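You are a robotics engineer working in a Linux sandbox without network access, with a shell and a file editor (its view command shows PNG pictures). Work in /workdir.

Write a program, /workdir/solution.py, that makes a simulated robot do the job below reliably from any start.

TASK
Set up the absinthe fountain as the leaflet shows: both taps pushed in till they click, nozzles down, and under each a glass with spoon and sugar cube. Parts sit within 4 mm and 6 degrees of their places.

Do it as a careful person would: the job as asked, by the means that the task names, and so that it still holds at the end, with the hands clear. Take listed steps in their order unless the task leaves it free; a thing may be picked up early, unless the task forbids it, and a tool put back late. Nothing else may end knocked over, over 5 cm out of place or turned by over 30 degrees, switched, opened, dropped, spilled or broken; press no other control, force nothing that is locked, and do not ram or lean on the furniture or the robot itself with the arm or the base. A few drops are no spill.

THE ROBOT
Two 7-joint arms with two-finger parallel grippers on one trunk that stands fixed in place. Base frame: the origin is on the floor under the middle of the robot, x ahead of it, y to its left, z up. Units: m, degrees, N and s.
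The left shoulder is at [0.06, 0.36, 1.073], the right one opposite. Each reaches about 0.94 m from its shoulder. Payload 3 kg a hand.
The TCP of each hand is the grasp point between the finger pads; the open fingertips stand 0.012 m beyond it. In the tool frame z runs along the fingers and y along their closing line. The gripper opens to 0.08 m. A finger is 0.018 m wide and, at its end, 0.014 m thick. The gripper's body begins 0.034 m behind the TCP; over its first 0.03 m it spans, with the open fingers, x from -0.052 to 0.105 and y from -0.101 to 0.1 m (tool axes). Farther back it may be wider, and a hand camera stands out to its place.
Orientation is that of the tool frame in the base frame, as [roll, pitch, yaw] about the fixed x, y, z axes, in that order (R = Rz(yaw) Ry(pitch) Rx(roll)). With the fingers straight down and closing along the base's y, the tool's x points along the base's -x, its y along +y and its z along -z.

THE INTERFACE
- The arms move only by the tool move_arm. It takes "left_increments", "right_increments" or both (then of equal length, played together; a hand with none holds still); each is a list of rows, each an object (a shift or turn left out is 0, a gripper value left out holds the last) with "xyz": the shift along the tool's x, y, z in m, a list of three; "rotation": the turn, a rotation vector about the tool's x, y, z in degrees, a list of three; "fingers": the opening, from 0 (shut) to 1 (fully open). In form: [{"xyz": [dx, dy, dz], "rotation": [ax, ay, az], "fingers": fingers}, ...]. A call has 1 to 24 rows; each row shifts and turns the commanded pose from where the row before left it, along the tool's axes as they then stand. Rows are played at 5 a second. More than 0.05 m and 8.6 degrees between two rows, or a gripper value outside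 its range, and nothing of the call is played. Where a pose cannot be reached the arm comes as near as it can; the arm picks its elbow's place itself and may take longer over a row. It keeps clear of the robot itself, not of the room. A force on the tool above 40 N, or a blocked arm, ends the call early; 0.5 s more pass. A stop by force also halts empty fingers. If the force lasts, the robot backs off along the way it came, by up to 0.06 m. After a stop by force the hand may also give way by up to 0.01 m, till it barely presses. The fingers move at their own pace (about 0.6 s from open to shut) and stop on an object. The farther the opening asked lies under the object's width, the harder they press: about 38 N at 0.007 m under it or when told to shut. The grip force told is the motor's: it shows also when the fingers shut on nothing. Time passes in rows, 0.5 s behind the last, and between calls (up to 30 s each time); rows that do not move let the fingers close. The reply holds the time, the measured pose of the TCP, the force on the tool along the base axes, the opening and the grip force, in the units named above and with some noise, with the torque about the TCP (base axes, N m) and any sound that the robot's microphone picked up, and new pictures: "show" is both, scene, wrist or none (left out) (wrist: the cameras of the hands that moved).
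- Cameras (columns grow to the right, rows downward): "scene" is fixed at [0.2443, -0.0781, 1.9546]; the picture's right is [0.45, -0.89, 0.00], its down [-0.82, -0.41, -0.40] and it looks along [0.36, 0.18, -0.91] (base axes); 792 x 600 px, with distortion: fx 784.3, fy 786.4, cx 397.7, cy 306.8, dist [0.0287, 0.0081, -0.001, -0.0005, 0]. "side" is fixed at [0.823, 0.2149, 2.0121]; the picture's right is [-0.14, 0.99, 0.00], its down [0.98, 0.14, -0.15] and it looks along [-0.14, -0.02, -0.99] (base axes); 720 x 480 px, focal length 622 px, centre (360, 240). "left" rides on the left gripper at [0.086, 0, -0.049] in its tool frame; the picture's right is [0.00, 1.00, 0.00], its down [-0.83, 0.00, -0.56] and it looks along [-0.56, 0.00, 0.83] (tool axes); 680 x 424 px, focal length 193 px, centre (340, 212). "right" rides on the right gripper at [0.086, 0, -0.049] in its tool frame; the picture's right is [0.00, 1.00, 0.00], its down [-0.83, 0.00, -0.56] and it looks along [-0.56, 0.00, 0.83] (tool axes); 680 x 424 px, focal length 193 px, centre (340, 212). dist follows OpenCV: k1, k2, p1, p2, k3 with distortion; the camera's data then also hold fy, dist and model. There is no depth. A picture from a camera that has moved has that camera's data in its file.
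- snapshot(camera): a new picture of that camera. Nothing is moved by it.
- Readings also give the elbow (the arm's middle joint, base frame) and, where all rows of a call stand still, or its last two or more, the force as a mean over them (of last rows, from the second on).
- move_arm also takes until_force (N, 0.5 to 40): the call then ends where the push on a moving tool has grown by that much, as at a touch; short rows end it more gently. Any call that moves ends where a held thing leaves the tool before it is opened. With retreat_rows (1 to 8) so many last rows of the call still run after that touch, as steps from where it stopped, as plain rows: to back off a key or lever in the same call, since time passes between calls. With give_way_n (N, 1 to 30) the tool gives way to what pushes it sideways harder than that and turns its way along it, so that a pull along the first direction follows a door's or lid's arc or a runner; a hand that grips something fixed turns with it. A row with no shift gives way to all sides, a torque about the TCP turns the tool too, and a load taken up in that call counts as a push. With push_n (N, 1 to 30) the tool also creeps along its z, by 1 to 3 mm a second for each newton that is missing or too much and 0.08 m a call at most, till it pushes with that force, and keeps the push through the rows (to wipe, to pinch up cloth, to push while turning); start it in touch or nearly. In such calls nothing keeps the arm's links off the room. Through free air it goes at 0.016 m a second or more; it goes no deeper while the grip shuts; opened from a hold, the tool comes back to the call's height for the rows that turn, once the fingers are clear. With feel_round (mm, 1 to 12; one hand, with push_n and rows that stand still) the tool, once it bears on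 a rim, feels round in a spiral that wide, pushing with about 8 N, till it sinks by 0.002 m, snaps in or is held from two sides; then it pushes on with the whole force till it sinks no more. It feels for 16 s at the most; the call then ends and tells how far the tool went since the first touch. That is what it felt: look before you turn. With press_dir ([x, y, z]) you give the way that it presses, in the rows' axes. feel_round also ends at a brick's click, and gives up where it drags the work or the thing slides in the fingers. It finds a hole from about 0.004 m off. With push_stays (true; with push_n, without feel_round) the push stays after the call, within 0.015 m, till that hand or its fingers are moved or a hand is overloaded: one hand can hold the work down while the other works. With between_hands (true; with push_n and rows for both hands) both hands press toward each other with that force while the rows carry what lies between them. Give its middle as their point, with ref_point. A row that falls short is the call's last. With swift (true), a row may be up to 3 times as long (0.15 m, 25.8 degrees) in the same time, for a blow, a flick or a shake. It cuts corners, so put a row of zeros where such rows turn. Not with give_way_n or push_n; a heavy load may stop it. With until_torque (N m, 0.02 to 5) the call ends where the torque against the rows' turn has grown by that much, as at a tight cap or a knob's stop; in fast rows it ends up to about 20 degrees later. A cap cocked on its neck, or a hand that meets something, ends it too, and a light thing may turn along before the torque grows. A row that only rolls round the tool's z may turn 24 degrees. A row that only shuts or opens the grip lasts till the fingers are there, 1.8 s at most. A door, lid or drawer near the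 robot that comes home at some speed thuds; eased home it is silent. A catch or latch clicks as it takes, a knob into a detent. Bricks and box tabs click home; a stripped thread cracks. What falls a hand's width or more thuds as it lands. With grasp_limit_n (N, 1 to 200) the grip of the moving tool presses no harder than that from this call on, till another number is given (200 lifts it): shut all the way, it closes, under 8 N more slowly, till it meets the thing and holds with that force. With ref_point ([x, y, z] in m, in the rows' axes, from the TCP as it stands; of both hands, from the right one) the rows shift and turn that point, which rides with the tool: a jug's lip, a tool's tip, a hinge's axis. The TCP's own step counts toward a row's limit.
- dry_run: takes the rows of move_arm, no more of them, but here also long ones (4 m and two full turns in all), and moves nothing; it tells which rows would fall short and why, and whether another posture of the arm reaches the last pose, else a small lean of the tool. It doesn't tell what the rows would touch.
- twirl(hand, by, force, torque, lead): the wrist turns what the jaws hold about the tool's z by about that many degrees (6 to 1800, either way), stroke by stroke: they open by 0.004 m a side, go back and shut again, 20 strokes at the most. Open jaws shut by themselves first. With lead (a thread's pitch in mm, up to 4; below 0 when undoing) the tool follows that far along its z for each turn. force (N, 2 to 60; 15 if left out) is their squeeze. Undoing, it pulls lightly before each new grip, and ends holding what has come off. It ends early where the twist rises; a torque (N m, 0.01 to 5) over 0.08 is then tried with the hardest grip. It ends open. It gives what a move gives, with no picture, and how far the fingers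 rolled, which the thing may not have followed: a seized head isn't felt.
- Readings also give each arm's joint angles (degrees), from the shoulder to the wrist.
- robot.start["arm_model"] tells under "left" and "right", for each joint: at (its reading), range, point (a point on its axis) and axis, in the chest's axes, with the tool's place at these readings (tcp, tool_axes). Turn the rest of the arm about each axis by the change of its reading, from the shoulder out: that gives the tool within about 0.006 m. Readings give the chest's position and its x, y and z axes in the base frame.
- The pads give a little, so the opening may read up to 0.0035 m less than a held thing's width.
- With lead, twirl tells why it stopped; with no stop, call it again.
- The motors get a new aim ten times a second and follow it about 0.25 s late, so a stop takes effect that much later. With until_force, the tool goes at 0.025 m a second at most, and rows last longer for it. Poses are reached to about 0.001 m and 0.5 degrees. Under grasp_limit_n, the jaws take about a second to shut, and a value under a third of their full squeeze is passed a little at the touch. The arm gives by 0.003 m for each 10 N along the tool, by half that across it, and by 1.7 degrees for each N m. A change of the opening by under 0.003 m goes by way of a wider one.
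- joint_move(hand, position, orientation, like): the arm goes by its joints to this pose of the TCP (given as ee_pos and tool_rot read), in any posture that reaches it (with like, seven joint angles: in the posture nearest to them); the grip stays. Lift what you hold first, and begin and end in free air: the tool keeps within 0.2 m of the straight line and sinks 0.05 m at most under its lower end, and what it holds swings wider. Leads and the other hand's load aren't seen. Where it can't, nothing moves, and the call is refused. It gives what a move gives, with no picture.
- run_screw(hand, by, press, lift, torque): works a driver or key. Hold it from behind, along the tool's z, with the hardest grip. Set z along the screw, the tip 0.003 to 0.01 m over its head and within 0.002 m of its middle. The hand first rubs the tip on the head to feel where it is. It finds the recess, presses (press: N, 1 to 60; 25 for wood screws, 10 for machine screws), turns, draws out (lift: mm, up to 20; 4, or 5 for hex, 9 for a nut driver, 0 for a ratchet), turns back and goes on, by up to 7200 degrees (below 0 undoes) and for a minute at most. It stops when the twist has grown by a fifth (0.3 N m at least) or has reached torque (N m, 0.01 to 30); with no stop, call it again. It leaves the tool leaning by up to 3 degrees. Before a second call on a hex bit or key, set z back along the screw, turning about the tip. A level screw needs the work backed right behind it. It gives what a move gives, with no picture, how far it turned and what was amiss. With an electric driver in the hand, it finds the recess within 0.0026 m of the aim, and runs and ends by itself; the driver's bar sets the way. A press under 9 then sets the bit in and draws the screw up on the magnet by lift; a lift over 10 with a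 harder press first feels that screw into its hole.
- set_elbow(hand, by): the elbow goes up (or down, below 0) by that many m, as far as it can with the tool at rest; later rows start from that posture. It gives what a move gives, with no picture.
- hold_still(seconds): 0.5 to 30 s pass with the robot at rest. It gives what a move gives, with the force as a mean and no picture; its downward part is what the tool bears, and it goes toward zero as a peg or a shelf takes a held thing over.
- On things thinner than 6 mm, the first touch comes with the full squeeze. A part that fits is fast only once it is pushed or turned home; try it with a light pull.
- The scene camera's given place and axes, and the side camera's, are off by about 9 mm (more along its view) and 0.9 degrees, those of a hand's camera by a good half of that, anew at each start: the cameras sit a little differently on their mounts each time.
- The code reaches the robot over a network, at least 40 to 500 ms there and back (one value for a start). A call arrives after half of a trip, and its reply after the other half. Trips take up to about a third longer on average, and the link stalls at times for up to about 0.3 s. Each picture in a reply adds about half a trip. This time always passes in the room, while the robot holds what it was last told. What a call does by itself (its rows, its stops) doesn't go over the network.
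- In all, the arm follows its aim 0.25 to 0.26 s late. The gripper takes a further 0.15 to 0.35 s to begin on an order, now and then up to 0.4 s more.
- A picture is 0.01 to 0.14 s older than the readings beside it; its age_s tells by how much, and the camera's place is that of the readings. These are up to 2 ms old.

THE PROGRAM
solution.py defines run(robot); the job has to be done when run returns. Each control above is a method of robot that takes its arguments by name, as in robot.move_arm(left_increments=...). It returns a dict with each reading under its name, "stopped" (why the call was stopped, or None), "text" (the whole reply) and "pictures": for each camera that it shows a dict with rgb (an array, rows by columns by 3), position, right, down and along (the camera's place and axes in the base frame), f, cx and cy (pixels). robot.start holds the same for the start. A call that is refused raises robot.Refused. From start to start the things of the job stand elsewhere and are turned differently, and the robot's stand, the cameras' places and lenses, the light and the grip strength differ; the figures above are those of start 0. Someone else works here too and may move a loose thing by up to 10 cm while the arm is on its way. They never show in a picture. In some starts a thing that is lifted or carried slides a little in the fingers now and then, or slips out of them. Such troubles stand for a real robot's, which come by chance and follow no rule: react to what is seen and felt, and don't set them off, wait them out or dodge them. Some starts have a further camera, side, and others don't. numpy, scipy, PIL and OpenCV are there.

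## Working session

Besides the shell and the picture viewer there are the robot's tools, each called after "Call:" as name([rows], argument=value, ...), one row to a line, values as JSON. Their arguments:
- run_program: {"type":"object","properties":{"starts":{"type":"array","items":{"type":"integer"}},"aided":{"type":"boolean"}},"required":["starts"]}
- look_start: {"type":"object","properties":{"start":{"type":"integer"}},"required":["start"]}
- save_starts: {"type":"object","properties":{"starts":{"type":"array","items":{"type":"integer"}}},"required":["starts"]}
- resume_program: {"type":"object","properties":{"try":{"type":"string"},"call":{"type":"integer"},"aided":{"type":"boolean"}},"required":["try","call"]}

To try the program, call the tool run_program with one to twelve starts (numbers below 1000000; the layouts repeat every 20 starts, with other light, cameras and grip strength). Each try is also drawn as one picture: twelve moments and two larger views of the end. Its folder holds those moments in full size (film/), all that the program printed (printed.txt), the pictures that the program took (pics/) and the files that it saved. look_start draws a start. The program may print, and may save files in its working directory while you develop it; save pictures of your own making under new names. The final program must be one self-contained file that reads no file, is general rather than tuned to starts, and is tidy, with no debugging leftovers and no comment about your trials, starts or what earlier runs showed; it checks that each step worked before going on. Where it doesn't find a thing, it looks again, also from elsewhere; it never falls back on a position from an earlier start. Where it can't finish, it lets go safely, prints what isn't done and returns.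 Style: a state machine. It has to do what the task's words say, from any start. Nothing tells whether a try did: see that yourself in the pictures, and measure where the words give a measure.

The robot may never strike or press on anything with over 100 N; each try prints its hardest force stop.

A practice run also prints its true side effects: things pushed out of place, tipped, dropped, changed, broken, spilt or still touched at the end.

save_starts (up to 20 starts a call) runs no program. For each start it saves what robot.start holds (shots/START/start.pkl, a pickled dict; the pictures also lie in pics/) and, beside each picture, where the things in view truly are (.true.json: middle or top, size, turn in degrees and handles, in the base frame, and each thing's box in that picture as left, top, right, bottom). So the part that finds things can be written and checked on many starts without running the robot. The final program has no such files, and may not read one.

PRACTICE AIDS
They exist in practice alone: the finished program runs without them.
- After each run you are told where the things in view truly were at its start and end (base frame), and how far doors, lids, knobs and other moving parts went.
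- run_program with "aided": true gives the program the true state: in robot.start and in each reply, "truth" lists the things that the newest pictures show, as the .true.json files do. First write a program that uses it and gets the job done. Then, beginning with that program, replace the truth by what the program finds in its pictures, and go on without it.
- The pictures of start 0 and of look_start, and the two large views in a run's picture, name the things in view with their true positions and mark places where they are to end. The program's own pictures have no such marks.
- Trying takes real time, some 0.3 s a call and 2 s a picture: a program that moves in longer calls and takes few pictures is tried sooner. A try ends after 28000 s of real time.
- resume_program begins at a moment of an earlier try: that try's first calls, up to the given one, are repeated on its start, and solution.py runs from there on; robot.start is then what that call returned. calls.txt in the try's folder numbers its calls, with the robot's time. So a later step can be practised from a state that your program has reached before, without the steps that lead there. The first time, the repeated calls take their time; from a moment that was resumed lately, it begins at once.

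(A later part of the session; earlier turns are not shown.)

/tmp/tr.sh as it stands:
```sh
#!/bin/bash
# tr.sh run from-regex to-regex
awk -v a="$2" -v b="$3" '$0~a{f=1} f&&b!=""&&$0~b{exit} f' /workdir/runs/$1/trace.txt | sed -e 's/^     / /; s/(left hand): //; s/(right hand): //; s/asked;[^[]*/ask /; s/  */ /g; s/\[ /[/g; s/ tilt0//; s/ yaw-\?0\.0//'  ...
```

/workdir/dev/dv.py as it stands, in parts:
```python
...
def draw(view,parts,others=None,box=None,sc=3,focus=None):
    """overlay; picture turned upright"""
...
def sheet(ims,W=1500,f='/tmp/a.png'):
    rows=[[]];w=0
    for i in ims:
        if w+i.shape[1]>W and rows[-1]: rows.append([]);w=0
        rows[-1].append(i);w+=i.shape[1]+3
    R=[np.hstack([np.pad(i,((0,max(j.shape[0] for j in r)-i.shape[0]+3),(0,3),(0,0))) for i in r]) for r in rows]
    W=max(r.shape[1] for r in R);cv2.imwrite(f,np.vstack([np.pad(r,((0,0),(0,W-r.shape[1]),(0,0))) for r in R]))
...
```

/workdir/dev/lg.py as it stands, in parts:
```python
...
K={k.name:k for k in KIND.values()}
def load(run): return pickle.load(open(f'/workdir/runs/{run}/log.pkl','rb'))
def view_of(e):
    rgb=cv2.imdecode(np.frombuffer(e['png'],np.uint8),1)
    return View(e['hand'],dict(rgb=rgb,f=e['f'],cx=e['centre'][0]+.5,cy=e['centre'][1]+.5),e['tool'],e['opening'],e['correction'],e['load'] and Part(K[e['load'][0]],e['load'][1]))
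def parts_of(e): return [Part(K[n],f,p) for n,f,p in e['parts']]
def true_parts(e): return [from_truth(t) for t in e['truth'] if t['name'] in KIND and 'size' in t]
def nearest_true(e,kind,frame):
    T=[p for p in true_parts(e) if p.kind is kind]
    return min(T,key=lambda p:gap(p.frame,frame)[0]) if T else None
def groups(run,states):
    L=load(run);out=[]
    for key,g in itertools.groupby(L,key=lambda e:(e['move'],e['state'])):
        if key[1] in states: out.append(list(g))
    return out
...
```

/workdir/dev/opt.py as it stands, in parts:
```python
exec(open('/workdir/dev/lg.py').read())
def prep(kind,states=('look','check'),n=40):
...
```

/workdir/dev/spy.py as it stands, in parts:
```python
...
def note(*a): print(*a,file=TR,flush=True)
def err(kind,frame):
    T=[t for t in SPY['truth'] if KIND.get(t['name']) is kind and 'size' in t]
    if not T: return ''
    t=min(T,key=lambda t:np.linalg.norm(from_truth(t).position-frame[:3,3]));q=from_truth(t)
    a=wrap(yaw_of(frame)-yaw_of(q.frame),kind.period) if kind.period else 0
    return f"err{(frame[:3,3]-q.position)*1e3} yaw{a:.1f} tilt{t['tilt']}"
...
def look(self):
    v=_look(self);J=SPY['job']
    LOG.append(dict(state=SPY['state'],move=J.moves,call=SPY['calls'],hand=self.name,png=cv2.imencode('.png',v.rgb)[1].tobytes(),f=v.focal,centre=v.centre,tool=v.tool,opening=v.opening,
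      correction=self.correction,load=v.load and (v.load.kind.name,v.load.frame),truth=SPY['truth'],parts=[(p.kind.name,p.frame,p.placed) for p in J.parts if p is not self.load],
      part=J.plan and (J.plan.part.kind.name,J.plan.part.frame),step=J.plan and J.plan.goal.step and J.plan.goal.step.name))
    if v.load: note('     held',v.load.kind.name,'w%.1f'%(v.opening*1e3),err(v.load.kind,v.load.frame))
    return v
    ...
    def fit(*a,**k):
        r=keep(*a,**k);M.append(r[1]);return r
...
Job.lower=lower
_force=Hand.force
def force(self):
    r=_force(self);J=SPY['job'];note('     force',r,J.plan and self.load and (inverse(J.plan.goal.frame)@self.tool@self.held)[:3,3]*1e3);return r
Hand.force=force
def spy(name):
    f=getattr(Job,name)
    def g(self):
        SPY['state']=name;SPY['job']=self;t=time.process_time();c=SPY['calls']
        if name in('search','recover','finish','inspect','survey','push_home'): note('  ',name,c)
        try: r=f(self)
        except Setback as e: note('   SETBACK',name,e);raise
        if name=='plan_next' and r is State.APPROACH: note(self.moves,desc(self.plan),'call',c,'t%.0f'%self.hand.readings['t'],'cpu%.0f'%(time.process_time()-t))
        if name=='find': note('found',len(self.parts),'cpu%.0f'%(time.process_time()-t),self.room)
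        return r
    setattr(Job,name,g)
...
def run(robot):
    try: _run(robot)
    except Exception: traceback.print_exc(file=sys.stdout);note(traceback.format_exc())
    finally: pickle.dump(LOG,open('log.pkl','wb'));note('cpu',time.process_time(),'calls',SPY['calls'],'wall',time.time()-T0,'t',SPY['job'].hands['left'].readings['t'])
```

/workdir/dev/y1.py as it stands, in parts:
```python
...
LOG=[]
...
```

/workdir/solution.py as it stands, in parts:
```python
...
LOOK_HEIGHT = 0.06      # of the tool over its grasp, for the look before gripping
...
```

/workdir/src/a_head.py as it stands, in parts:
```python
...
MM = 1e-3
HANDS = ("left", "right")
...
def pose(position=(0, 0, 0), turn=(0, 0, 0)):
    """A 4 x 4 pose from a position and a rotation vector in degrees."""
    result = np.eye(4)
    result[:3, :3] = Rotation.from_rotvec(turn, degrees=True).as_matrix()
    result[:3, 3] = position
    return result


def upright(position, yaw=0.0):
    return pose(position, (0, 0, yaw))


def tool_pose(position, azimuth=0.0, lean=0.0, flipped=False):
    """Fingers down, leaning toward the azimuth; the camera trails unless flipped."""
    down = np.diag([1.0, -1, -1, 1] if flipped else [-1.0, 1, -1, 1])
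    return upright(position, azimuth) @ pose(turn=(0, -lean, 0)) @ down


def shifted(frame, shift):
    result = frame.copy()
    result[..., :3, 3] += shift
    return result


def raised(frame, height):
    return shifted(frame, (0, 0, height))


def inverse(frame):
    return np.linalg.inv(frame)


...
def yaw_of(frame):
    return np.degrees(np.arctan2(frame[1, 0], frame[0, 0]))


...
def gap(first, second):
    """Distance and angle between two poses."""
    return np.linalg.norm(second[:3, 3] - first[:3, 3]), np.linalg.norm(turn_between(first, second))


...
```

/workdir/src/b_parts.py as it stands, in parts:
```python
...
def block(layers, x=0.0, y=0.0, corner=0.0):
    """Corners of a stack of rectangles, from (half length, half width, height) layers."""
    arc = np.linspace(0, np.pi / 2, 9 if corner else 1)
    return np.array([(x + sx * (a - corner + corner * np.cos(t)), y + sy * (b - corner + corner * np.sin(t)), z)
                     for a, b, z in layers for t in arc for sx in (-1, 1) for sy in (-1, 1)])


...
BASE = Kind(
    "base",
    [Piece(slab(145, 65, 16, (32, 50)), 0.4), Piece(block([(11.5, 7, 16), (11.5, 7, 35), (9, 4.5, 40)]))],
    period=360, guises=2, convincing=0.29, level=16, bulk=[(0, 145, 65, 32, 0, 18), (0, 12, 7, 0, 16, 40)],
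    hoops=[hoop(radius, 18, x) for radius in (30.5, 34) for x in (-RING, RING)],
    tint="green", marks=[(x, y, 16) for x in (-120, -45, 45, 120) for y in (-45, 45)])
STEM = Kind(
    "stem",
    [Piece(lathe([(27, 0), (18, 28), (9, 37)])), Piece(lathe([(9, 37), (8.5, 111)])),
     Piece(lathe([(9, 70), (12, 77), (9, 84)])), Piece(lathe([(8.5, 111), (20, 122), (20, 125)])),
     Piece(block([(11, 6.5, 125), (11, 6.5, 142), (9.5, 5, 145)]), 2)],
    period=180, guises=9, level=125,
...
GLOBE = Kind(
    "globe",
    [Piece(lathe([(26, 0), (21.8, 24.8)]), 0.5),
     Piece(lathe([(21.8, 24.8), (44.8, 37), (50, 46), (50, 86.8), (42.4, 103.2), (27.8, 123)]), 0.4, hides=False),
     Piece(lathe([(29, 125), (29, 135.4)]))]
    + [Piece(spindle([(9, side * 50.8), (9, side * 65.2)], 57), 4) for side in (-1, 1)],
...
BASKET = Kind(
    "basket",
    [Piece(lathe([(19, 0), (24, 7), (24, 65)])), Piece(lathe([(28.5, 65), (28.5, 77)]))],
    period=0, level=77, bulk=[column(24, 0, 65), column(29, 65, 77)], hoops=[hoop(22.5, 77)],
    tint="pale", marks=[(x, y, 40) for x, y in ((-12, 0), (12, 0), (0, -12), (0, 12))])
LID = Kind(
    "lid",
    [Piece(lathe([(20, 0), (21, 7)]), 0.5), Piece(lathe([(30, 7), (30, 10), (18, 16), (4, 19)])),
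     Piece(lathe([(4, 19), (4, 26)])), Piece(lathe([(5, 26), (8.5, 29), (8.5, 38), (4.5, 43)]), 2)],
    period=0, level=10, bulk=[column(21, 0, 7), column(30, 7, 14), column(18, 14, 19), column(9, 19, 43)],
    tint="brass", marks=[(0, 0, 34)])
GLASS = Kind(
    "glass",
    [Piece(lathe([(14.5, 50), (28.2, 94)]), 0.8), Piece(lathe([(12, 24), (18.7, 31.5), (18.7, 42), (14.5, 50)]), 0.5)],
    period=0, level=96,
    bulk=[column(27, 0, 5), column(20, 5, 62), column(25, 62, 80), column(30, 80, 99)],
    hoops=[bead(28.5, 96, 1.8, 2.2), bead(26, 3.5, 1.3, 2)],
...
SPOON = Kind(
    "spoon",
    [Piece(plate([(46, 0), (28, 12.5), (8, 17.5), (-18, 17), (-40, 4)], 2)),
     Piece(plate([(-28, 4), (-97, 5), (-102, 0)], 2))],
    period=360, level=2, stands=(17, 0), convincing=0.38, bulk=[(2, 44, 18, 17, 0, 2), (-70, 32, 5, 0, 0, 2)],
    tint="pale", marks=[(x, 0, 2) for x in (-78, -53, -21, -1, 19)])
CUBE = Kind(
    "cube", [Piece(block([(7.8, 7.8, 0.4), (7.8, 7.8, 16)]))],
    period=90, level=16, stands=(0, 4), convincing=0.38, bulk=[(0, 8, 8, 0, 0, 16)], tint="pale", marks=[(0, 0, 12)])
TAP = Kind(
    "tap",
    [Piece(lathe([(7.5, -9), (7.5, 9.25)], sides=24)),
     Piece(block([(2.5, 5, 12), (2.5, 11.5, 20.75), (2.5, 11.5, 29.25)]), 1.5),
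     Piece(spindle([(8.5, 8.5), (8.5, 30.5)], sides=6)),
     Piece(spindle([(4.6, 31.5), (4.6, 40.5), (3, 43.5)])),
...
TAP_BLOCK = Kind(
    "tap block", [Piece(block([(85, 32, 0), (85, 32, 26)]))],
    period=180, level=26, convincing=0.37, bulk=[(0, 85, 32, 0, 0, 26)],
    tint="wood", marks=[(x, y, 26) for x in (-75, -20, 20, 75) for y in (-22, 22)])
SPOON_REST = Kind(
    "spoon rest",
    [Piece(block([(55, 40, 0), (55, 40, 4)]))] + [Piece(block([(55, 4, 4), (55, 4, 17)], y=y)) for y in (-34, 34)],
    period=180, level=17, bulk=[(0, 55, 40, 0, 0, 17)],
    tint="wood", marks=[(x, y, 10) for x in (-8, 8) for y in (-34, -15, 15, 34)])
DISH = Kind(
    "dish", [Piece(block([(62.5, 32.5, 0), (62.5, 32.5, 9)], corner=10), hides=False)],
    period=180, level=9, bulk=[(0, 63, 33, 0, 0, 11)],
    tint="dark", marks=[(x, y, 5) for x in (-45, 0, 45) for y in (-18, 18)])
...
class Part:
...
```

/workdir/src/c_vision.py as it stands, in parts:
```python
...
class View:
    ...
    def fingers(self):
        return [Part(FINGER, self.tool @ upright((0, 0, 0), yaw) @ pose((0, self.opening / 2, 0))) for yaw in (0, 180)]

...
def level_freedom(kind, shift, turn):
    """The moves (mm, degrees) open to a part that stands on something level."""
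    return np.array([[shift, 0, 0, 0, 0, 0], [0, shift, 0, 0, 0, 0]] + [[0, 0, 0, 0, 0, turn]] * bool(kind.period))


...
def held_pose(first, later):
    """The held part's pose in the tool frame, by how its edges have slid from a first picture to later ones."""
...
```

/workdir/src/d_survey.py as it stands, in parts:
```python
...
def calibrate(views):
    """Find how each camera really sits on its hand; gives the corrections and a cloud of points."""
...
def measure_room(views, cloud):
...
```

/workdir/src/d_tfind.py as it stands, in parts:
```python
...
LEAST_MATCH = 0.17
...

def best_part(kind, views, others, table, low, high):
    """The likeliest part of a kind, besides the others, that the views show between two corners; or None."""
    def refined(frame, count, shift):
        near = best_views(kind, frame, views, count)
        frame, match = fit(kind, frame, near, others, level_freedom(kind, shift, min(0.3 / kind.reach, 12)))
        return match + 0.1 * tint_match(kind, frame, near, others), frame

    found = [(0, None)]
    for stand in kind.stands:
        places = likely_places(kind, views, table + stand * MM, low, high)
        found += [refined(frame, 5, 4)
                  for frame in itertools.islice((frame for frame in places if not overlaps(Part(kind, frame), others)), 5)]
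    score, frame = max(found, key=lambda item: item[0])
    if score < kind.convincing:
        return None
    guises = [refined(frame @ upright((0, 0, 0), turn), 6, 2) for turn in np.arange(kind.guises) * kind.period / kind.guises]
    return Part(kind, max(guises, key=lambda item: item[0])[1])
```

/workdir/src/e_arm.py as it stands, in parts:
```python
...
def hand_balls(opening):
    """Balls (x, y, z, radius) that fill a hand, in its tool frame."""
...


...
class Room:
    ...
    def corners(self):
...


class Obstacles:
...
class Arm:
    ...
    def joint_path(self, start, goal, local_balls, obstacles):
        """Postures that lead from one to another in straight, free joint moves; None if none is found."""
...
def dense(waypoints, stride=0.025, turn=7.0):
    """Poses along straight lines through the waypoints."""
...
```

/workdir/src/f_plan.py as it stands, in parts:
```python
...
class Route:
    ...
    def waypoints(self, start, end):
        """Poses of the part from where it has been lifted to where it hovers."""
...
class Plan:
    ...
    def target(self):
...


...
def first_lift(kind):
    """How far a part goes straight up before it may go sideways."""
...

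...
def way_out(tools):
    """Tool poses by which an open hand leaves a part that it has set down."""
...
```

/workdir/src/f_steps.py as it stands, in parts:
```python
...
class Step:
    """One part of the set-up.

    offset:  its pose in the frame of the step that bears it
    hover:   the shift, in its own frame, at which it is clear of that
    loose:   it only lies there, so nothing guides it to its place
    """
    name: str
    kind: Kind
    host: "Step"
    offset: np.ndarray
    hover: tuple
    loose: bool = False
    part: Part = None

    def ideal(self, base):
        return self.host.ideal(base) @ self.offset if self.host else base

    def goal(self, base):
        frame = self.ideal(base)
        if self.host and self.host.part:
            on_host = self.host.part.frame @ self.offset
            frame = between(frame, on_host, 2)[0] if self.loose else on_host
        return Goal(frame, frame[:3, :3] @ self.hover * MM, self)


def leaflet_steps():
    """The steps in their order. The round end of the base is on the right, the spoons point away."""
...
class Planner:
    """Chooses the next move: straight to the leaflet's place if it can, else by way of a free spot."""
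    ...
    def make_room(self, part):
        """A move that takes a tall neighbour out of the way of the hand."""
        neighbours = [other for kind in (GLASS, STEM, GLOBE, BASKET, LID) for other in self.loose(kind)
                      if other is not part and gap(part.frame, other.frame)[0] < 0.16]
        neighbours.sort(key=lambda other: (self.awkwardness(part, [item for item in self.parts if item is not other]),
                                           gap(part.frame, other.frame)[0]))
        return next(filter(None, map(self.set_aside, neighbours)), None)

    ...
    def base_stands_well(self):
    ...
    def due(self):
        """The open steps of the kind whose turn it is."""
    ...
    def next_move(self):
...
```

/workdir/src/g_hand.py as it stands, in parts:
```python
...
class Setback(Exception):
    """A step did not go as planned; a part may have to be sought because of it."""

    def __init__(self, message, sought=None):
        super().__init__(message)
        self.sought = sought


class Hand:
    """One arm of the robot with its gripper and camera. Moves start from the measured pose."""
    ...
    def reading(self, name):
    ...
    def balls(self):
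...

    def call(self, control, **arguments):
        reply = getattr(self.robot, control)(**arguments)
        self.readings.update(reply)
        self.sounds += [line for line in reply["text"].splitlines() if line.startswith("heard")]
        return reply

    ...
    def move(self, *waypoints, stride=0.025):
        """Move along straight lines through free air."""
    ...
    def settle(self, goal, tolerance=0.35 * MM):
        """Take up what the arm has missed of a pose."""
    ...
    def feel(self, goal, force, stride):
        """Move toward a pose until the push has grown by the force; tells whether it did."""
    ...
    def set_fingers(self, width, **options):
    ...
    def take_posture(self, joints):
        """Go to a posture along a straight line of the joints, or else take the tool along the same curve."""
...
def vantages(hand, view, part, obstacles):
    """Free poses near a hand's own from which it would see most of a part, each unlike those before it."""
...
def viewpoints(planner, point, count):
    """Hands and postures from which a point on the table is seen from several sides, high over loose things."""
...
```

```bash
cd /workdir; cat > src/h_job.py <<'E'
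# ---------------------------------------------------------------- the job

SURVEY = {
    "left": [((0.55, 0.30, 1.05), 0, 0), ((0.62, 0.33, 1.00), -40, 15), ((0.66, 0.12, 0.98), -20, -10),
             ((0.72, 0.15, 1.00), 80, 0), ((0.76, 0.22, 0.98), 0, 25), ((0.80, 0.34, 1.00), 30, 0),
             ((0.66, 0.36, 1.00), 55, 10)],
    "right": [((0.55, -0.20, 1.05), 0, 0), ((0.62, -0.25, 1.00), 40, 15), ((0.68, 0.00, 0.98), 20, -10),
              ((0.72, -0.05, 1.00), -80, 0), ((0.76, -0.08, 0.98), 0, 25), ((0.82, -0.20, 0.98), -20, 0),
              ((0.66, -0.26, 0.96), -30, 0)]}
PARK = {"left": tool_pose((0.42, 0.33, 1.08)), "right": tool_pose((0.42, -0.35, 1.08))}
INVENTORY = [BASE, TAP_BLOCK, DISH, GLOBE, STEM, BASKET, GLASS, GLASS, TAP, TAP, SPOON, SPOON, SPOON_REST, LID, CUBE, CUBE]
FIXTURES = (TAP_BLOCK, DISH, SPOON_REST)
SQUEEZE = {GLASS: 20, CUBE: 20}                            # N; the others take the full grip
SEATING_FORCE = {BASE: 12, SPOON: 2, CUBE: 2}              # N; 4 for the others
CLICK_FORCE = 7
BLOCKED_AT = {STEM: 8, GLOBE: 7, BASKET: 8, LID: 4}        # mm short of its place at which a part has not gone in
FEELERS = [(0, 0), (0, 1), (1, 0), (-1, 0), (0, -1), (1, 1), (-1, 1), (-1, -1), (1, -1), (0, 2), (2, 0), (-2, 0), (0, -2)]
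MOST_SETBACKS, MOST_MOVES, MOST_INSPECTIONS = 14, 45, 3

State = Enum("State", "SURVEY FIND PLAN_NEXT APPROACH LOOK SEARCH GRIP CARRY AIM SEAT PUSH_HOME RELEASE CHECK "
                      "TRUE_UP RECOVER INSPECT FINISH DONE")


def misfit(part, frame):
    """How far a part is from a pose, as a share of what is allowed. A tap's place is set by its click."""
    distance, angle = gap(part.frame, frame)
    return max(distance / ((7 if part.kind is TAP else 4) * MM), angle / (5 if part.kind is TAP else 6))


class Job:
    """The state machine. Each state is the method of its name, which gives the next state."""

    def __init__(self, robot):
        readings = dict(robot.start)
        self.hands = {name: Hand(robot, name, readings) for name in HANDS}
        self.steps, self.parts, self.views = leaflet_steps(), [], []
        self.rest, self.room, self.planner = {}, None, None
        self.plan, self.trail, self.sought, self.vouched = None, [], [], None
        self.surveys = self.moves = self.setbacks = self.inspections = 0

    def run(self):
        state = State.SURVEY
        while state is not State.DONE:
            try:
                state = getattr(self, state.name.lower())()
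            except (Setback, self.hands["left"].robot.Refused) as setback:
                print(f"Setback in {state.name}: {setback}.")
                self.setbacks += 1
                if state is State.FINISH:
                    state = State.DONE
                else:
                    state = State.RECOVER if self.plan and self.setbacks <= MOST_SETBACKS else State.FINISH
        undone = [step.name for step in self.steps if not step.part]
        print(f"Not done: {', '.join(undone)}." if undone else "The fountain is set up.")

    # ------------------------------------------------------------ helpers

    @property
    def hand(self):
        return self.hands[self.plan.hand]

    def others(self, part):
        return [other for other in self.parts if other is not part]

    def obstacles(self, hand):
        other, = (other for other in self.hands.values() if other is not hand)
        return Obstacles(self.room, self.others(hand.load), other.balls())

    def travel(self, hand, posture):
        """Take an empty hand to a posture, with the other one out of the way."""
        for other in self.hands.values():
            if other is not hand:
                self.park(other)
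        self.go(hand, posture)

    def go(self, hand, posture):
        path = hand.arm.joint_path(hand.joints, posture, hand_balls(hand.width), self.obstacles(hand))
        if path is None:
            raise Setback(f"no free way for the {hand.name} arm")
        for joints in path:
            hand.take_posture(joints)

    def park(self, hand):
        if gap(hand.tool, PARK[hand.name])[0] > 0.04:
            self.go(hand, self.rest[hand.name])

    def look_at(self, point, count):
        """Pictures of a point from several sides."""
        views = []
        for name, posture in viewpoints(self.planner, point, count):
            self.travel(self.hands[name], posture)
            views.append(self.hands[name].look())
        return views

    def look_round(self, part, count):
        """A picture from where the hand is, and some from those poses nearby that show most of a part."""
        hand, start = self.hand, self.hand.tool
        views = [hand.look()]
        for tool in vantages(hand, views[0], part, self.obstacles(hand))[:count]:
            hand.move(tool, stride=0.012)
            views.append(hand.look())
            hand.move(start, stride=0.012)
        return views

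    def measure(self, part, views, shift, turn):
        """Correct the pose of a part by the views; tells whether they show it there."""
        freedom = level_freedom(part.kind, shift, turn)
        if part.kind is TAP and part.position[2] > self.room.table + 0.1:
            freedom[2, 3:] = 12 * part.frame[:3, 0]         # in its socket it can only roll
        frame, match = fit(part.kind, part.frame, views, self.others(part), freedom)
        if match > LEAST_MATCH:
            part.frame = frame
        return match > LEAST_MATCH

    def verify(self, part, frame, views, limit):
        """The misfit of a part at a pose, after a second look if it seems over the limit; None if it is not there."""
        if self.measure(part, views, 4, 6) and misfit(part, frame) < limit:
            return misfit(part, frame)
        part.frame = frame
        return misfit(part, frame) if self.measure(part, views + self.look_at(part.position, 3), 7, 12) else None

    def relocate(self, part, views, low, high):
        """Look for a part anywhere between two corners; the base takes along what stands on it."""
        load = [other for other in self.parts if other is part or part.placed and other.placed]
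        rest = [other for other in self.parts if other not in load and other not in self.sought]
        found = best_part(part.kind, views, rest, self.room.table, low, high, anywhere=True)
        if found:
            change = found.frame @ inverse(part.frame)
            for other in load:
                other.frame = change @ other.frame
        return bool(found)

    def reopen(self, part):
        """Count the step of a part, and all that rest on it, as not done; gives their parts."""
        freed = []
        for step in self.steps:
            if step.part and (step.part is part or step.host and not step.host.part):
                freed.append(step.part)
                step.part.placed, step.part = False, None
        return freed

    def take_hold(self, tool):
        """Shut the fingers at about the tool pose of the planned grasp."""
        hand, part = self.hand, self.plan.part
        hand.set_fingers(0, grasp_limit_n=SQUEEZE.get(part.kind, 200))
        self.check_grip()
        missed = inverse(hand.tool) @ tool
        tilt = Rotation.from_matrix(missed[:3, :3]).as_rotvec(degrees=True)[1]
        hand.load, hand.held = part, pose(missed[:3, 3] * (1, 0, 1), (0, tilt, 0)) @ inverse(self.plan.grasp.frame)

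    def check_grip(self):
        if abs(self.hand.width - self.plan.grasp.width + MM) > 4 * MM:
            raise Setback(f"the {self.plan.part.kind.name} is not in the fingers")

    def follow_slide(self, views):
        """Take into account how the held part has slid since it was gripped. A cube hardly shows between the fingers."""
        self.check_grip()
        if self.plan.part.kind is not CUBE:
            self.hand.held = held_pose(self.views[0], views)

    def aimed(self, shift=(0, 0, 0)):
        """The tool's pose at which the held part is at its target, shifted."""
        return self.hand.bearing(shifted(self.plan.target, shift))

    def lower(self, tool):
        """Lower the held part until it bears; gives how far the tool stays above a pose."""
        hand, kind = self.hand, self.plan.part.kind
        hand.feel(raised(tool, -5 * MM), SEATING_FORCE.get(kind, 4), MM if kind in (SPOON, CUBE) else 1.5 * MM)
        return hand.tool[2, 3] - tool[2, 3]

    def press(self, tool):
        """Push the held tap along its axis to a little beyond a pose; tells whether it clicked."""
        self.hand.sounds.clear()
        self.hand.feel(shifted(tool, 9 * MM * self.plan.target[:3, 0]), CLICK_FORCE, MM)
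        self.check_grip()
        return any("snap" in sound or "click" in sound for sound in self.hand.sounds)

    def let_go(self):
        hand = self.hand
        hand.load = None
        hand.set_fingers(self.plan.grasp.release)
        hand.move(*way_out(hand.tool)[1:], stride=0.01)

    def put_back(self):
        """Carry the held part back along its way, and set it down where it came from."""
        hand, origin, path = self.hand, self.plan.origin, dense(self.trail)
        nearest = int(np.argmin(np.linalg.norm(path[:, :3, 3] - (hand.tool @ hand.held)[:3, 3], axis=1)))
        hover = raised(origin, first_lift(self.plan.part.kind))
        back = [frame for frame in path[:nearest + 1][::-1] if gap(frame, origin)[0] > gap(hover, origin)[0]]
        hand.move(*map(hand.bearing, back + [hover]), stride=0.018)
        self.follow_slide([hand.look()])
        hand.settle(hand.bearing(hover))
        self.lower(hand.bearing(origin))
        self.plan.part.frame = origin
        self.let_go()

    # ------------------------------------------------------------ states

    def survey(self):
        """Take pictures all over the table, calibrate the cameras by them and measure the room."""
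        for name in reversed(HANDS):
            self.hands[name].move(PARK[name], stride=0.04)
        shift = np.array([-0.02, 0.025 * (-1) ** self.surveys, 0.01]) * min(self.surveys, 1)
        for name, hand in self.hands.items():
            for position, azimuth, lean in SURVEY[name]:
                hand.move(tool_pose(position + shift, azimuth, lean), stride=0.04)
                self.views.append(hand.look())
            hand.move(PARK[name], stride=0.04)
            self.rest[name] = hand.joints
        self.surveys += 1
        self.views = self.views[-20:]
        corrections, cloud = calibrate(self.views)
        for name, hand in self.hands.items():
            hand.correction = corrections[name]
        self.room = measure_room(self.views, cloud)
        return State.FIND

    def find(self):
        self.parts, missing = [], []
        for kind in INVENTORY:
            part = best_part(kind, self.views, self.parts, self.room.table, *self.room.corners())
            if part:
                self.parts.append(part)
            elif kind not in FIXTURES or self.surveys == 1:
                missing.append(kind.name)
        if missing:
            print(f"Not found: {', '.join(missing)}.")
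            return State.SURVEY if self.surveys < 3 else State.FINISH
        self.views = []
        self.planner = Planner({name: hand.arm for name, hand in self.hands.items()},
                               {name: hand.balls() for name, hand in self.hands.items()},
                               self.room, self.parts, self.steps)
        return State.PLAN_NEXT

    def plan_next(self):
        if self.sought:
            return State.SEARCH
        first, base = self.steps[0], self.planner.base
        if not self.steps[1].part:
            base.placed = self.planner.base_stands_well()
            first.part = base if base.placed else None
        if not self.planner.due():
            return State.INSPECT
        self.moves += 1
        plan = self.planner.next_move() if self.moves <= MOST_MOVES else None
        if not plan:
            print(f"No way found to set the {self.planner.due()[0].name}.")
            return State.FINISH
        self.plan = plan
        return State.APPROACH

    def approach(self):
        self.hand.set_fingers(self.plan.grasp.opening)
        self.travel(self.hand, self.plan.posture)
        self.hand.settle(raised(self.plan.grasp.tool(self.plan.part), LOOK_HEIGHT), MM)
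        return State.LOOK

    def look(self):
        part = self.plan.part
        if self.measure(part, self.look_round(part, 1), 5, 10):
            return State.GRIP
        print(f"The {part.kind.name} is no longer where it was.")
        self.sought.append(part)
        return State.SEARCH

    def search(self):
        """Look for a part round where it was, and then all over the table."""
        part, (low, high) = self.sought[0], self.room.corners()
        point = np.r_[part.position[:2], self.room.table]
        views = self.look_at(point, 3)
        near = [other for other in self.parts if (other.kind is BASE or not other.placed) and other not in self.sought
                and np.linalg.norm(other.position[:2] - point[:2]) < 0.15]
        for other in [other for other in near if not self.measure(other, views, 3, 4)]:
            self.relocate(other, views, other.position[:2] - 0.13, other.position[:2] + 0.13)
        found = False
        if part.placed and part.kind is not BASE:
            found = self.measure(part, self.look_at(part.position, 3), 5, 8)
            self.sought += [] if found else self.reopen(part)[1:]
        if not found and not self.relocate(part, views, point[:2] - 0.15, point[:2] + 0.15):
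            for y in np.linspace(low[1], high[1], 6)[1:-1]:
                views += self.look_at(np.array([(low[0] + high[0]) / 2, y, self.room.table]), 2)
            if not self.relocate(part, views, low, high):
                print(f"The {part.kind.name} was not found again.")
                return State.FINISH
        self.vouched = self.sought.pop(0)
        return State.PLAN_NEXT

    def grip(self):
        hand, plan = self.hand, self.plan
        tool = plan.grasp.tool(plan.part)
        hand.settle(raised(tool, LOOK_HEIGHT - 0.015), MM)
        if not hand.feel(tool, 4, 0.005):
            hand.settle(tool)
        elif gap(hand.tool, tool)[0] < 4 * MM:
            hand.move(raised(hand.tool, 0.7 * MM))
        else:
            raise Setback(f"the fingers met something on the way to the {plan.part.kind.name}")
        self.take_hold(tool)
        plan.origin = plan.grasp.start(plan.part)
        self.trail, self.views = [plan.origin], [hand.look()]
        return State.CARRY

    def carry(self):
        hand, plan = self.hand, self.plan
        self.trail += [raised(plan.origin, first_lift(plan.part.kind)),
                       *plan.route.waypoints(plan.origin, shifted(plan.target, plan.goal.hover))]
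        hand.move(hand.bearing(self.trail[1]), stride=0.008)
        self.check_grip()
        hand.move(*map(hand.bearing, self.trail[2:]), stride=0.008 if plan.part.kind is BASE else 0.018)
        self.check_grip()
        return State.AIM

    def aim(self):
        """Measure what is to bear the part, and how the part sits in the fingers."""
        plan, step = self.plan, self.plan.goal.step
        if not step or not step.host:
            self.follow_slide([self.hand.look()])
            return State.SEAT
        host, known = step.host.part, step.host.part.frame
        views = self.look_round(host, 2 if step.kind is TAP else 1)
        self.follow_slide(views)
        if not self.measure(host, views, 3, 3) and host is not self.vouched:
            self.sought.append(host)
            raise Setback(f"the {step.host.name} is not seen where it was")
        if step.loose and gap(known, host.frame)[0] < 3 * MM:
            host.frame = known
        plan.goal = step.goal(self.planner.base.frame)
        return State.PUSH_HOME if step.kind is TAP else State.SEAT

    def seat(self):
        """Lower the part into its place; where it does not go in, feel round for the way."""
        hand, plan = self.hand, self.plan
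        limit = BLOCKED_AT.get(plan.part.kind, 8) * MM if plan.goal.step else np.inf
        for x, y in FEELERS:
            shift = np.array([x, y, 0]) * 1.6 * MM
            hand.settle(self.aimed(plan.goal.hover + shift))
            short = self.lower(self.aimed(shift))
            self.check_grip()
            if short < limit:
                return State.RELEASE
            hand.move(raised(hand.tool, 8 * MM), stride=0.004)
            self.follow_slide([hand.look()])
        raise Setback(f"the {plan.part.kind.name} did not go in")

    def push_home(self):
        """Push the tap in until it clicks; where it sticks, try again a little to one side."""
        hand, axes = self.hand, self.plan.target[:3, :3]
        for y, z in FEELERS:
            shift = axes @ (0, y, z) * 2 * MM
            before = shift - 0.014 * axes[:, 0]
            hand.settle(self.aimed(before), 0.2 * MM)
            if self.press(self.aimed(shift)):
                return State.RELEASE
            hand.move(self.aimed(before), stride=0.002)
            self.follow_slide([hand.look()])
        raise Setback("the tap did not click")

    def release(self):
        self.plan.part.frame = self.plan.target
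        self.let_go()
        self.plan.posture = self.hand.joints
        return State.CHECK

    def check(self):
        """See that the part has come to rest in its place; the first tries are judged more strictly."""
        part, step = self.plan.part, self.plan.goal.step
        limit = min(0.75 + 0.1 * step.tries, 1) if step and step.host else np.inf
        off = self.verify(part, self.plan.target, self.look_round(part, 1), limit)
        if off is None:
            print(f"The {part.kind.name} is not seen where it was put.")
            self.sought.append(part)
        elif off >= limit:
            print(f"The {step.name} does not sit true.")
            step.tries += 1
            if part.kind is TAP:
                return State.TRUE_UP if step.tries < 5 else State.FINISH
        elif step:
            step.part, part.placed = part, True
        return State.PLAN_NEXT

    def true_up(self):
        """Grip a tap that sits askew in its socket, turn it upright and press it home."""
        hand, part = self.hand, self.plan.part
        tool = self.plan.grasp.tool(part)
        self.travel(hand, self.plan.posture)
        hand.move(*way_out(tool)[::-1], stride=0.008)
        hand.settle(tool)
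        self.take_hold(tool)
        tool = hand.bearing(upright(part.position, yaw_of(part.frame)))
        hand.move(tool, stride=0.005)
        self.press(tool)
        return State.RELEASE

    def recover(self):
        """Set down what the hand still holds, or draw it back from what it has lost."""
        hand, plan = self.hand, self.plan
        self.planner.failed.append((plan.hand, plan.grasp))
        hand.call("hold_still", seconds=1)
        if hand.load and hand.width > plan.grasp.width - 5 * MM:
            self.put_back()
        elif hand.load or plan.part.distance(hand.tool[None, :3, 3])[0] < 0.02:
            if hand.load:
                plan.part.frame = upright(np.r_[(hand.tool @ hand.held)[:2, 3], self.room.table])
                self.sought.append(hand.load)
            hand.load = None
            hand.set_fingers(plan.grasp.opening)
            hand.move(raised(hand.tool @ pose((0, 0, -0.02)), 0.03), stride=0.01)
        return State.PLAN_NEXT

    def inspect(self):
        """Look the fountain over from both sides; what is no longer in its place is done again."""
        self.inspections += 1
        views = [view for step in self.steps if step.kind is CUBE for view in self.look_at(raised(step.part.frame, 0.03)[:3, 3], 2)]
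        for step in self.steps:
            part = step.part
            if step.kind not in (GLASS, SPOON, CUBE, TAP):
                continue
            off = self.verify(part, step.goal(self.planner.base.frame).frame if step.loose else part.frame, views, 1)
            if off is None or off >= 1:
                print(f"The {step.name} is no longer in its place.")
                freed = self.reopen(part)
                self.sought += freed if off is None else []
                return State.PLAN_NEXT if self.inspections < MOST_INSPECTIONS else State.FINISH
        return State.FINISH

    def finish(self):
        for hand in self.hands.values():
            if hand.load:
                self.put_back()
            if self.planner:
                self.park(hand)
        return State.DONE


def run(robot):
    Job(robot).run()
E
python3 - <<'E'
s=open('/workdir/src/g_hand.py').read()
s=s.replace('''    """A step did not go as planned; a part may have to be sought because of it."""

    def __init__(self, message, sought=None):
        super().__init__(message)
        self.sought = sought
''','''    """A step did not go as planned."""
''')
s=s.replace('''    def call(self, control''','''    def bearing(self, frame):
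        """The tool's pose at which the held part has a pose."""
        return frame @ inverse(self.held)

    def call(self, control''')
s=s.replace('''    def force(self):
        self.call("hold_still", seconds=0.6)
        return self.reading("force")

''','')
open('/workdir/src/g_hand.py','w').write(s)
s=open('/workdir/src/f_steps.py').read()
s=s.replace('''    part: Part = None

''','''    part: Part = None
    tries: int = 0

''')
s=s.replace('''    loose:   it only lies there, so nothing guides it to its place
''','''    loose:   it only lies there, so nothing guides it to its place
    part:    the part that has been seen in this place
    tries:   how often it has been put there amiss
''')
s=s.replace('"""A move that takes a tall neighbour out of the way of the hand."""','"""A move that takes a neighbour out of the way of the hand."""').replace('for kind in (GLASS, STEM, GLOBE, BASKET, LID) for other','for kind in (GLASS, STEM, GLOBE, BASKET, LID, CUBE) for other')
open('/workdir/src/f_steps.py','w').write(s)
s=open('/workdir/src/d_tfind.py').read()
s=s.replace('''def best_part(kind, views, others, table, low, high):
    """The likeliest part of a kind, besides the others, that the views show between two corners; or None."""
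''','''def best_part(kind, views, others, table, low, high, anywhere=False):
    """The likeliest part of a kind, besides the others, that the views show between two corners; or None.

    With anywhere, a small part is also looked for on top of the base and of the tap block.
    """
''')
s=s.replace('for stand in kind.stands:','for stand in kind.stands + (16, 26) * (anywhere and kind in (CUBE, LID)):')
open('/workdir/src/d_tfind.py','w').write(s)
s=open('/workdir/dev/spy.py').read()
a=s.index('_force=Hand.force');b=s.index('def spy(name)')
s=s[:a]+'''_press=Job.press
def press(self,tool):
    r=_press(self,tool);note('     press',r,(inverse(self.plan.target)@self.hand.tool@self.hand.held)[:3,3]*1e3);return r
Job.press=press
_slide=Job.follow_slide
def slide(self,views):
    b=self.hand.held;_slide(self,views);d=gap(b,self.hand.held)
    if d[0]>1e-5: note('     slide %.1f mm %.1f deg'%(d[0]*1e3,d[1]),err(self.plan.part.kind,self.hand.tool@self.hand.held))
Job.follow_slide=slide
'''+s[b:]
s=s.replace("LOG.append(dict(state","pickle.dump(dict(state").replace("self.plan.goal.step.name))","XX").replace("J.plan.goal.step.name))","J.plan.goal.step.name),LOG);LOG.flush()").replace("LOG=[];","LOG=open('log.pkls','wb');").replace("pickle.dump(LOG,open('log.pkl','wb'));","LOG.close();")
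s=s.replace("'survey','push_home')","'survey','push_home','true_up')").replace("self.room)\n","'table %.4f'%self.room.table);pickle.dump(vars(self.room),open('room.pkl','wb'))\n")
s=s.replace("'t',SPY['job']","'MB',__import__('resource').getrusage(0).ru_maxrss//1024,'t',SPY['job']")
open('/workdir/dev/spy.py','w').write(s)
s=open('/workdir/dev/lg.py').read()
s=s.replace("def load(run): return pickle.load(open(f'/workdir/runs/{run}/log.pkl','rb'))","""def load(run):
    if os.path.exists(f'/workdir/runs/{run}/log.pkl'): return pickle.load(open(f'/workdir/runs/{run}/log.pkl','rb'))
    f=open(f'/workdir/runs/{run}/log.pkls','rb');L=[]
    while True:
        try: L.append(pickle.load(f))
        except EOFError: return L""")
open('/workdir/dev/lg.py','w').write(s)
E
tail -32 dev/spy.py | cut -c1-220; cat > /tmp/t5.py <<'E'
exec(open('/workdir/dev/lg.py').read())
import time
np.set_printoptions(precision=1)
for run in sys.argv[1:]:
  G=groups(run,('grip','aim'))
  for a,b in zip(G,G[1:]):
    if a[0]['state']=='grip' and b[0]['state']=='aim' and a[0]['move']==b[0]['move']:
        k=K[a[0]['load'][0]]
        if k is CUBE: continue
        r=view_of(a[0]);vs=[view_of(e) for e in b];h0=inverse(r.tool)@r.load.frame
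        T=lambda e:inverse(e['tool'])[:3,:3]@(nearest_true(e,k,e['load'][1]).position-e['load'][1][:3,3])*1e3
        te=np.mean([T(e) for e in b],0)-T(a[0]);out=[];t=time.time()
        for v in (vs,vs[:1],vs[1:]):
            if v: h=held_pose(r,v);out.append(np.r_[(h-h0)[[0,2],3]*1e3,gap(h,h0)[1]])
        if np.abs(out).max()>0.01 or np.abs(te).max()>1.5: print(run[-1],k.name[:5].ljust(5),'true',te[[0,2]],'fit',*out,'%.1fs'%(time.time()-t))
E
export OMP_NUM_THREADS=1 OPENBLAS_NUM_THREADS=1
(python3 /tmp/t5.py 022_start0 022_start3 022_start4 > /tmp/o1 2>&1 &  python3 /tmp/t5.py 022_start6 022_start7 022_start9 > /tmp/o2 2>&1; wait); cat /tmp/o1 /tmp/o2
```

```text
Job.measure=measure
_lower=Job.lower
def lower(self,tool):
    r=_lower(self,tool);note('     lower %.1f'%(r*1e3));return r
Job.lower=lower
_press=Job.press
def press(self,tool):
    r=_press(self,tool);note('     press',r,(inverse(self.plan.target)@self.hand.tool@self.hand.held)[:3,3]*1e3);return r
Job.press=press
_slide=Job.follow_slide
def slide(self,views):
    b=self.hand.held;_slide(self,views);d=gap(b,self.hand.held)
    if d[0]>1e-5: note('     slide %.1f mm %.1f deg'%(d[0]*1e3,d[1]),err(self.plan.part.kind,self.hand.tool@self.hand.held))
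Job.follow_slide=slide
def spy(name):
    f=getattr(Job,name)
    def g(self):
        SPY['state']=name;SPY['job']=self;t=time.process_time();c=SPY['calls']
        if name in('search','recover','finish','inspect','survey','push_home','true_up'): note('  ',name,c)
        try: r=f(self)
        except Setback as e: note('   SETBACK',name,e);raise
        if name=='plan_next' and r is State.APPROACH: note(self.moves,desc(self.plan),'call',c,'t%.0f'%self.hand.readings['t'],'cpu%.0f'%(time.process_time()-t))
        if name=='find': note('found',len(self.parts),'cpu%.0f'%(time.process_time()-t),'table %.4f'%self.room.table);pickle.dump(vars(self.room),open('room.pkl','wb'))
        return r
    setattr(Job,name,g)
for s in State:
    if s is not State.DONE: spy(s.name.lower())
_run=run
def run(robot):
    try: _run(robot)
    except Exception: traceback.print_exc(file=sys.stdout);note(traceback.format_exc())
    finally: LOG.close();note('cpu',time.process_time(),'calls',SPY['calls'],'wall',time.time()-T0,'MB',__import__('resource').getrusage(0).ru_maxrss//1024,'t',SPY['job'].hands['left'].readings['t'])
4 globe true [-0.2  2.4] fit [-0.2  2.   0.2] [-0.2  2.   0.2] [-0.2  2.   0.2] 0.1s
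4 glass true [1.6 1.8] fit [1.4 1.4 0.2] [1.4 1.4 0.2] [1.3 1.3 0.3] 0.1s
7 lid   true [4.4 0.5] fit [4.4 1.2 1.3] [4.1 1.8 1.8] [3.8 1.4 1.3] 0.1s
7 spoon true [4.9 2.6] fit [0.8 3.3 1.3] [0.5 3.  1. ] [1.5 2.9 1.5] 0.0s
7 spoon true [4.6 5.4] fit [-0.2  5.9  2.3] [-0.4  5.9  2.2] [-1.   6.3  2.3] 0.0s
7 tap   true [1.3 1.4] fit [1.6 0.2 6.9] [1.6 0.2 6.9] [1.6 0.2 6.9] 0.1s
7 tap   true [0.9 2.6] fit [-1.6 -0.8  4.8] [-1.6 -0.6  1.8] [-0.8 -0.9  3.6] 0.1s
9 stem  true [-0.3  2.4] fit [0. 0. 0.] [0. 0. 0.] [0. 0. 0.] 0.1s
```

```bash
cd /workdir; /tmp/tr.sh 022_start7 "spoon@" "cube@" | head -60
```

```text
9 left spoon@0.62,0.10>0.75,0.28:L10(-13>-1)3.5 call 334 t558 cpu7
 measure spoon 2 m0.63 d [0.5 -0.1 0. ] -0.0 err[1. -0.3 -0. ] yaw-0.3
 held spoon w9.3 err[1. -0.6 -0. ] yaw-0.3
 held spoon w9.0 err[5.8 -0.5 3.1] yaw0.3 tilt2
 held spoon w9.0 err[5. -0.5 3.8] yaw0.3 tilt2
 measure glass 2 m0.26 d [-0.1 0.4 0. ] 0.0 err[0.4 1. -0. ]
 stop 362 row 18 ask [] [0.7 -0.8 -0.4]
 lower -1.1
 measure spoon 2 m0.53 d [-4.4 -0.4 0. ] -0.1 err[0.4 -0.6 -0. ] yaw0.2
10 right spoon@0.60,0.03>0.74,0.09:L10(-13>-1)3.0 call 368 t617 cpu8
 measure spoon 2 m0.62 d [0.4 0. 0. ] 0.1 err[1.1 -0.7 -0. ] yaw-0.1
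 held spoon w9.3 err[1.1 -0.8 -0. ] yaw-0.2
 held spoon w9.0 err[4.8 -0.2 6.1] yaw0.2 tilt3
 held spoon w9.0 err[4.9 0. 6.1] yaw0.2 tilt3
 measure glass 2 m0.25 d [-1.9 0.8 0. ] 0.0 err[-2.9 0.2 -0. ]
 stop 396 row 17 ask [] [0.1 -0.2 0.5]
 lower -0.3
 measure spoon 2 m0.51 d [-5. -0.5 0. ] -0.2 err[0.4 -0. -0. ] yaw0.1
11 left spoon@0.74,0.28>0.75,0.28:L10(-1>-1)2.4 call 402 t670 cpu8
 measure spoon 2 m0.53 d [-0.6 -0.1 0. ] 0.0 err[-0.2 -0.6 -0. ] yaw0.2
 held spoon w8.4 err[-0.2 0.3 -0. ] yaw0.2
 held spoon w8.4 err[0.1 0.3 0.9] yaw0.2
 held spoon w8.4 err[0.1 -0. 0.6] yaw0.2
 measure glass 2 m0.28 d [0.9 -0.5 0. ] 0.0 err[1.3 0.5 -0. ]
 stop 428 row 15 ask [] [-0.3 -0.8 -0.8]
 lower -0.2
 measure spoon 2 m0.49 d [1. 0.7 0. ] 0.4 err[0.1 -0.2 -0. ] yaw-0.3
12 right spoon@0.74,0.09>0.74,0.09:R10(-1>-1)2.3 call 434 t721 cpu2
 measure spoon 2 m0.46 d [0.8 0.1 0. ] 0.1 err[1.1 0. -0. ] yaw0.2
 held spoon w8.4 err[1.1 -0.4 -0.1] yaw-0.6
 held spoon w8.4 err[0.4 0.4 -0.1]
 held spoon w8.4 err[0.7 -0.3 0.1]
 measure glass 2 m0.23 d [1.4 0.3 0. ] 0.0 err[-1.5 0.4 -0. ]
 stop 467 row 17 ask [] [-0.1 0.8 0.7]
 lower 0.0
 measure spoon 2 m0.43 d [-1. -0.5 0. ] -0.4 err[0.1 0. -0. ] yaw-0.1
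```

```bash
cd /workdir; cat > /tmp/t6.py <<'E'
exec(open('/workdir/dev/lg.py').read())
G=groups('022_start7',('grip','aim'));ims=[]
for a,b in zip(G,G[1:]):
    if a[0]['state']=='grip' and b[0]['state']=='aim' and a[0]['move']==b[0]['move']==9:
        r=view_of(a[0]);v=view_of(b[0]);h=held_pose(r,[v])
        ims+=[draw(r,[r.load],box=np.array([270,60,410,330]),sc=2.6),draw(v,[Part(SPOON,v.tool@h)],box=np.array([270,60,410,330]),sc=2.6)]
sheet(ims)
E
python3 /tmp/t6.py
```

```text
(no output)
```

View /tmp/a.png

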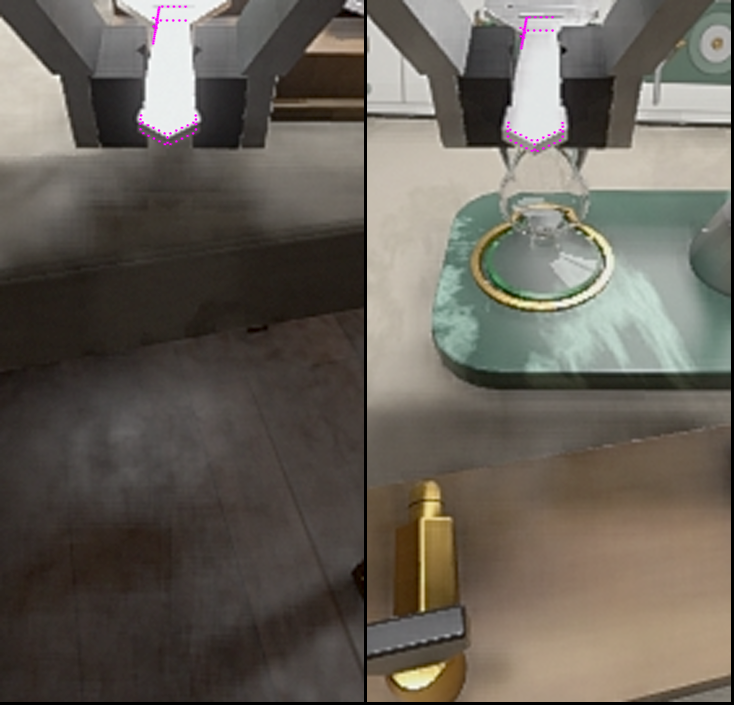

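```bash
cd /workdir; cat src/*.py dev/spy.py > solution.py; python3 -c "import ast;ast.parse(open('solution.py').read())"; free -m; (while true; do free -m | awk 'NR==2{print $3}'; sleep 20; done > /tmp/mem.log 2>&1 &) ; echo
```

```text
               total        used        free      shared  buff/cache   available
Mem:            3987         345        3261          13         603        3641
Swap:              0           0           0
```

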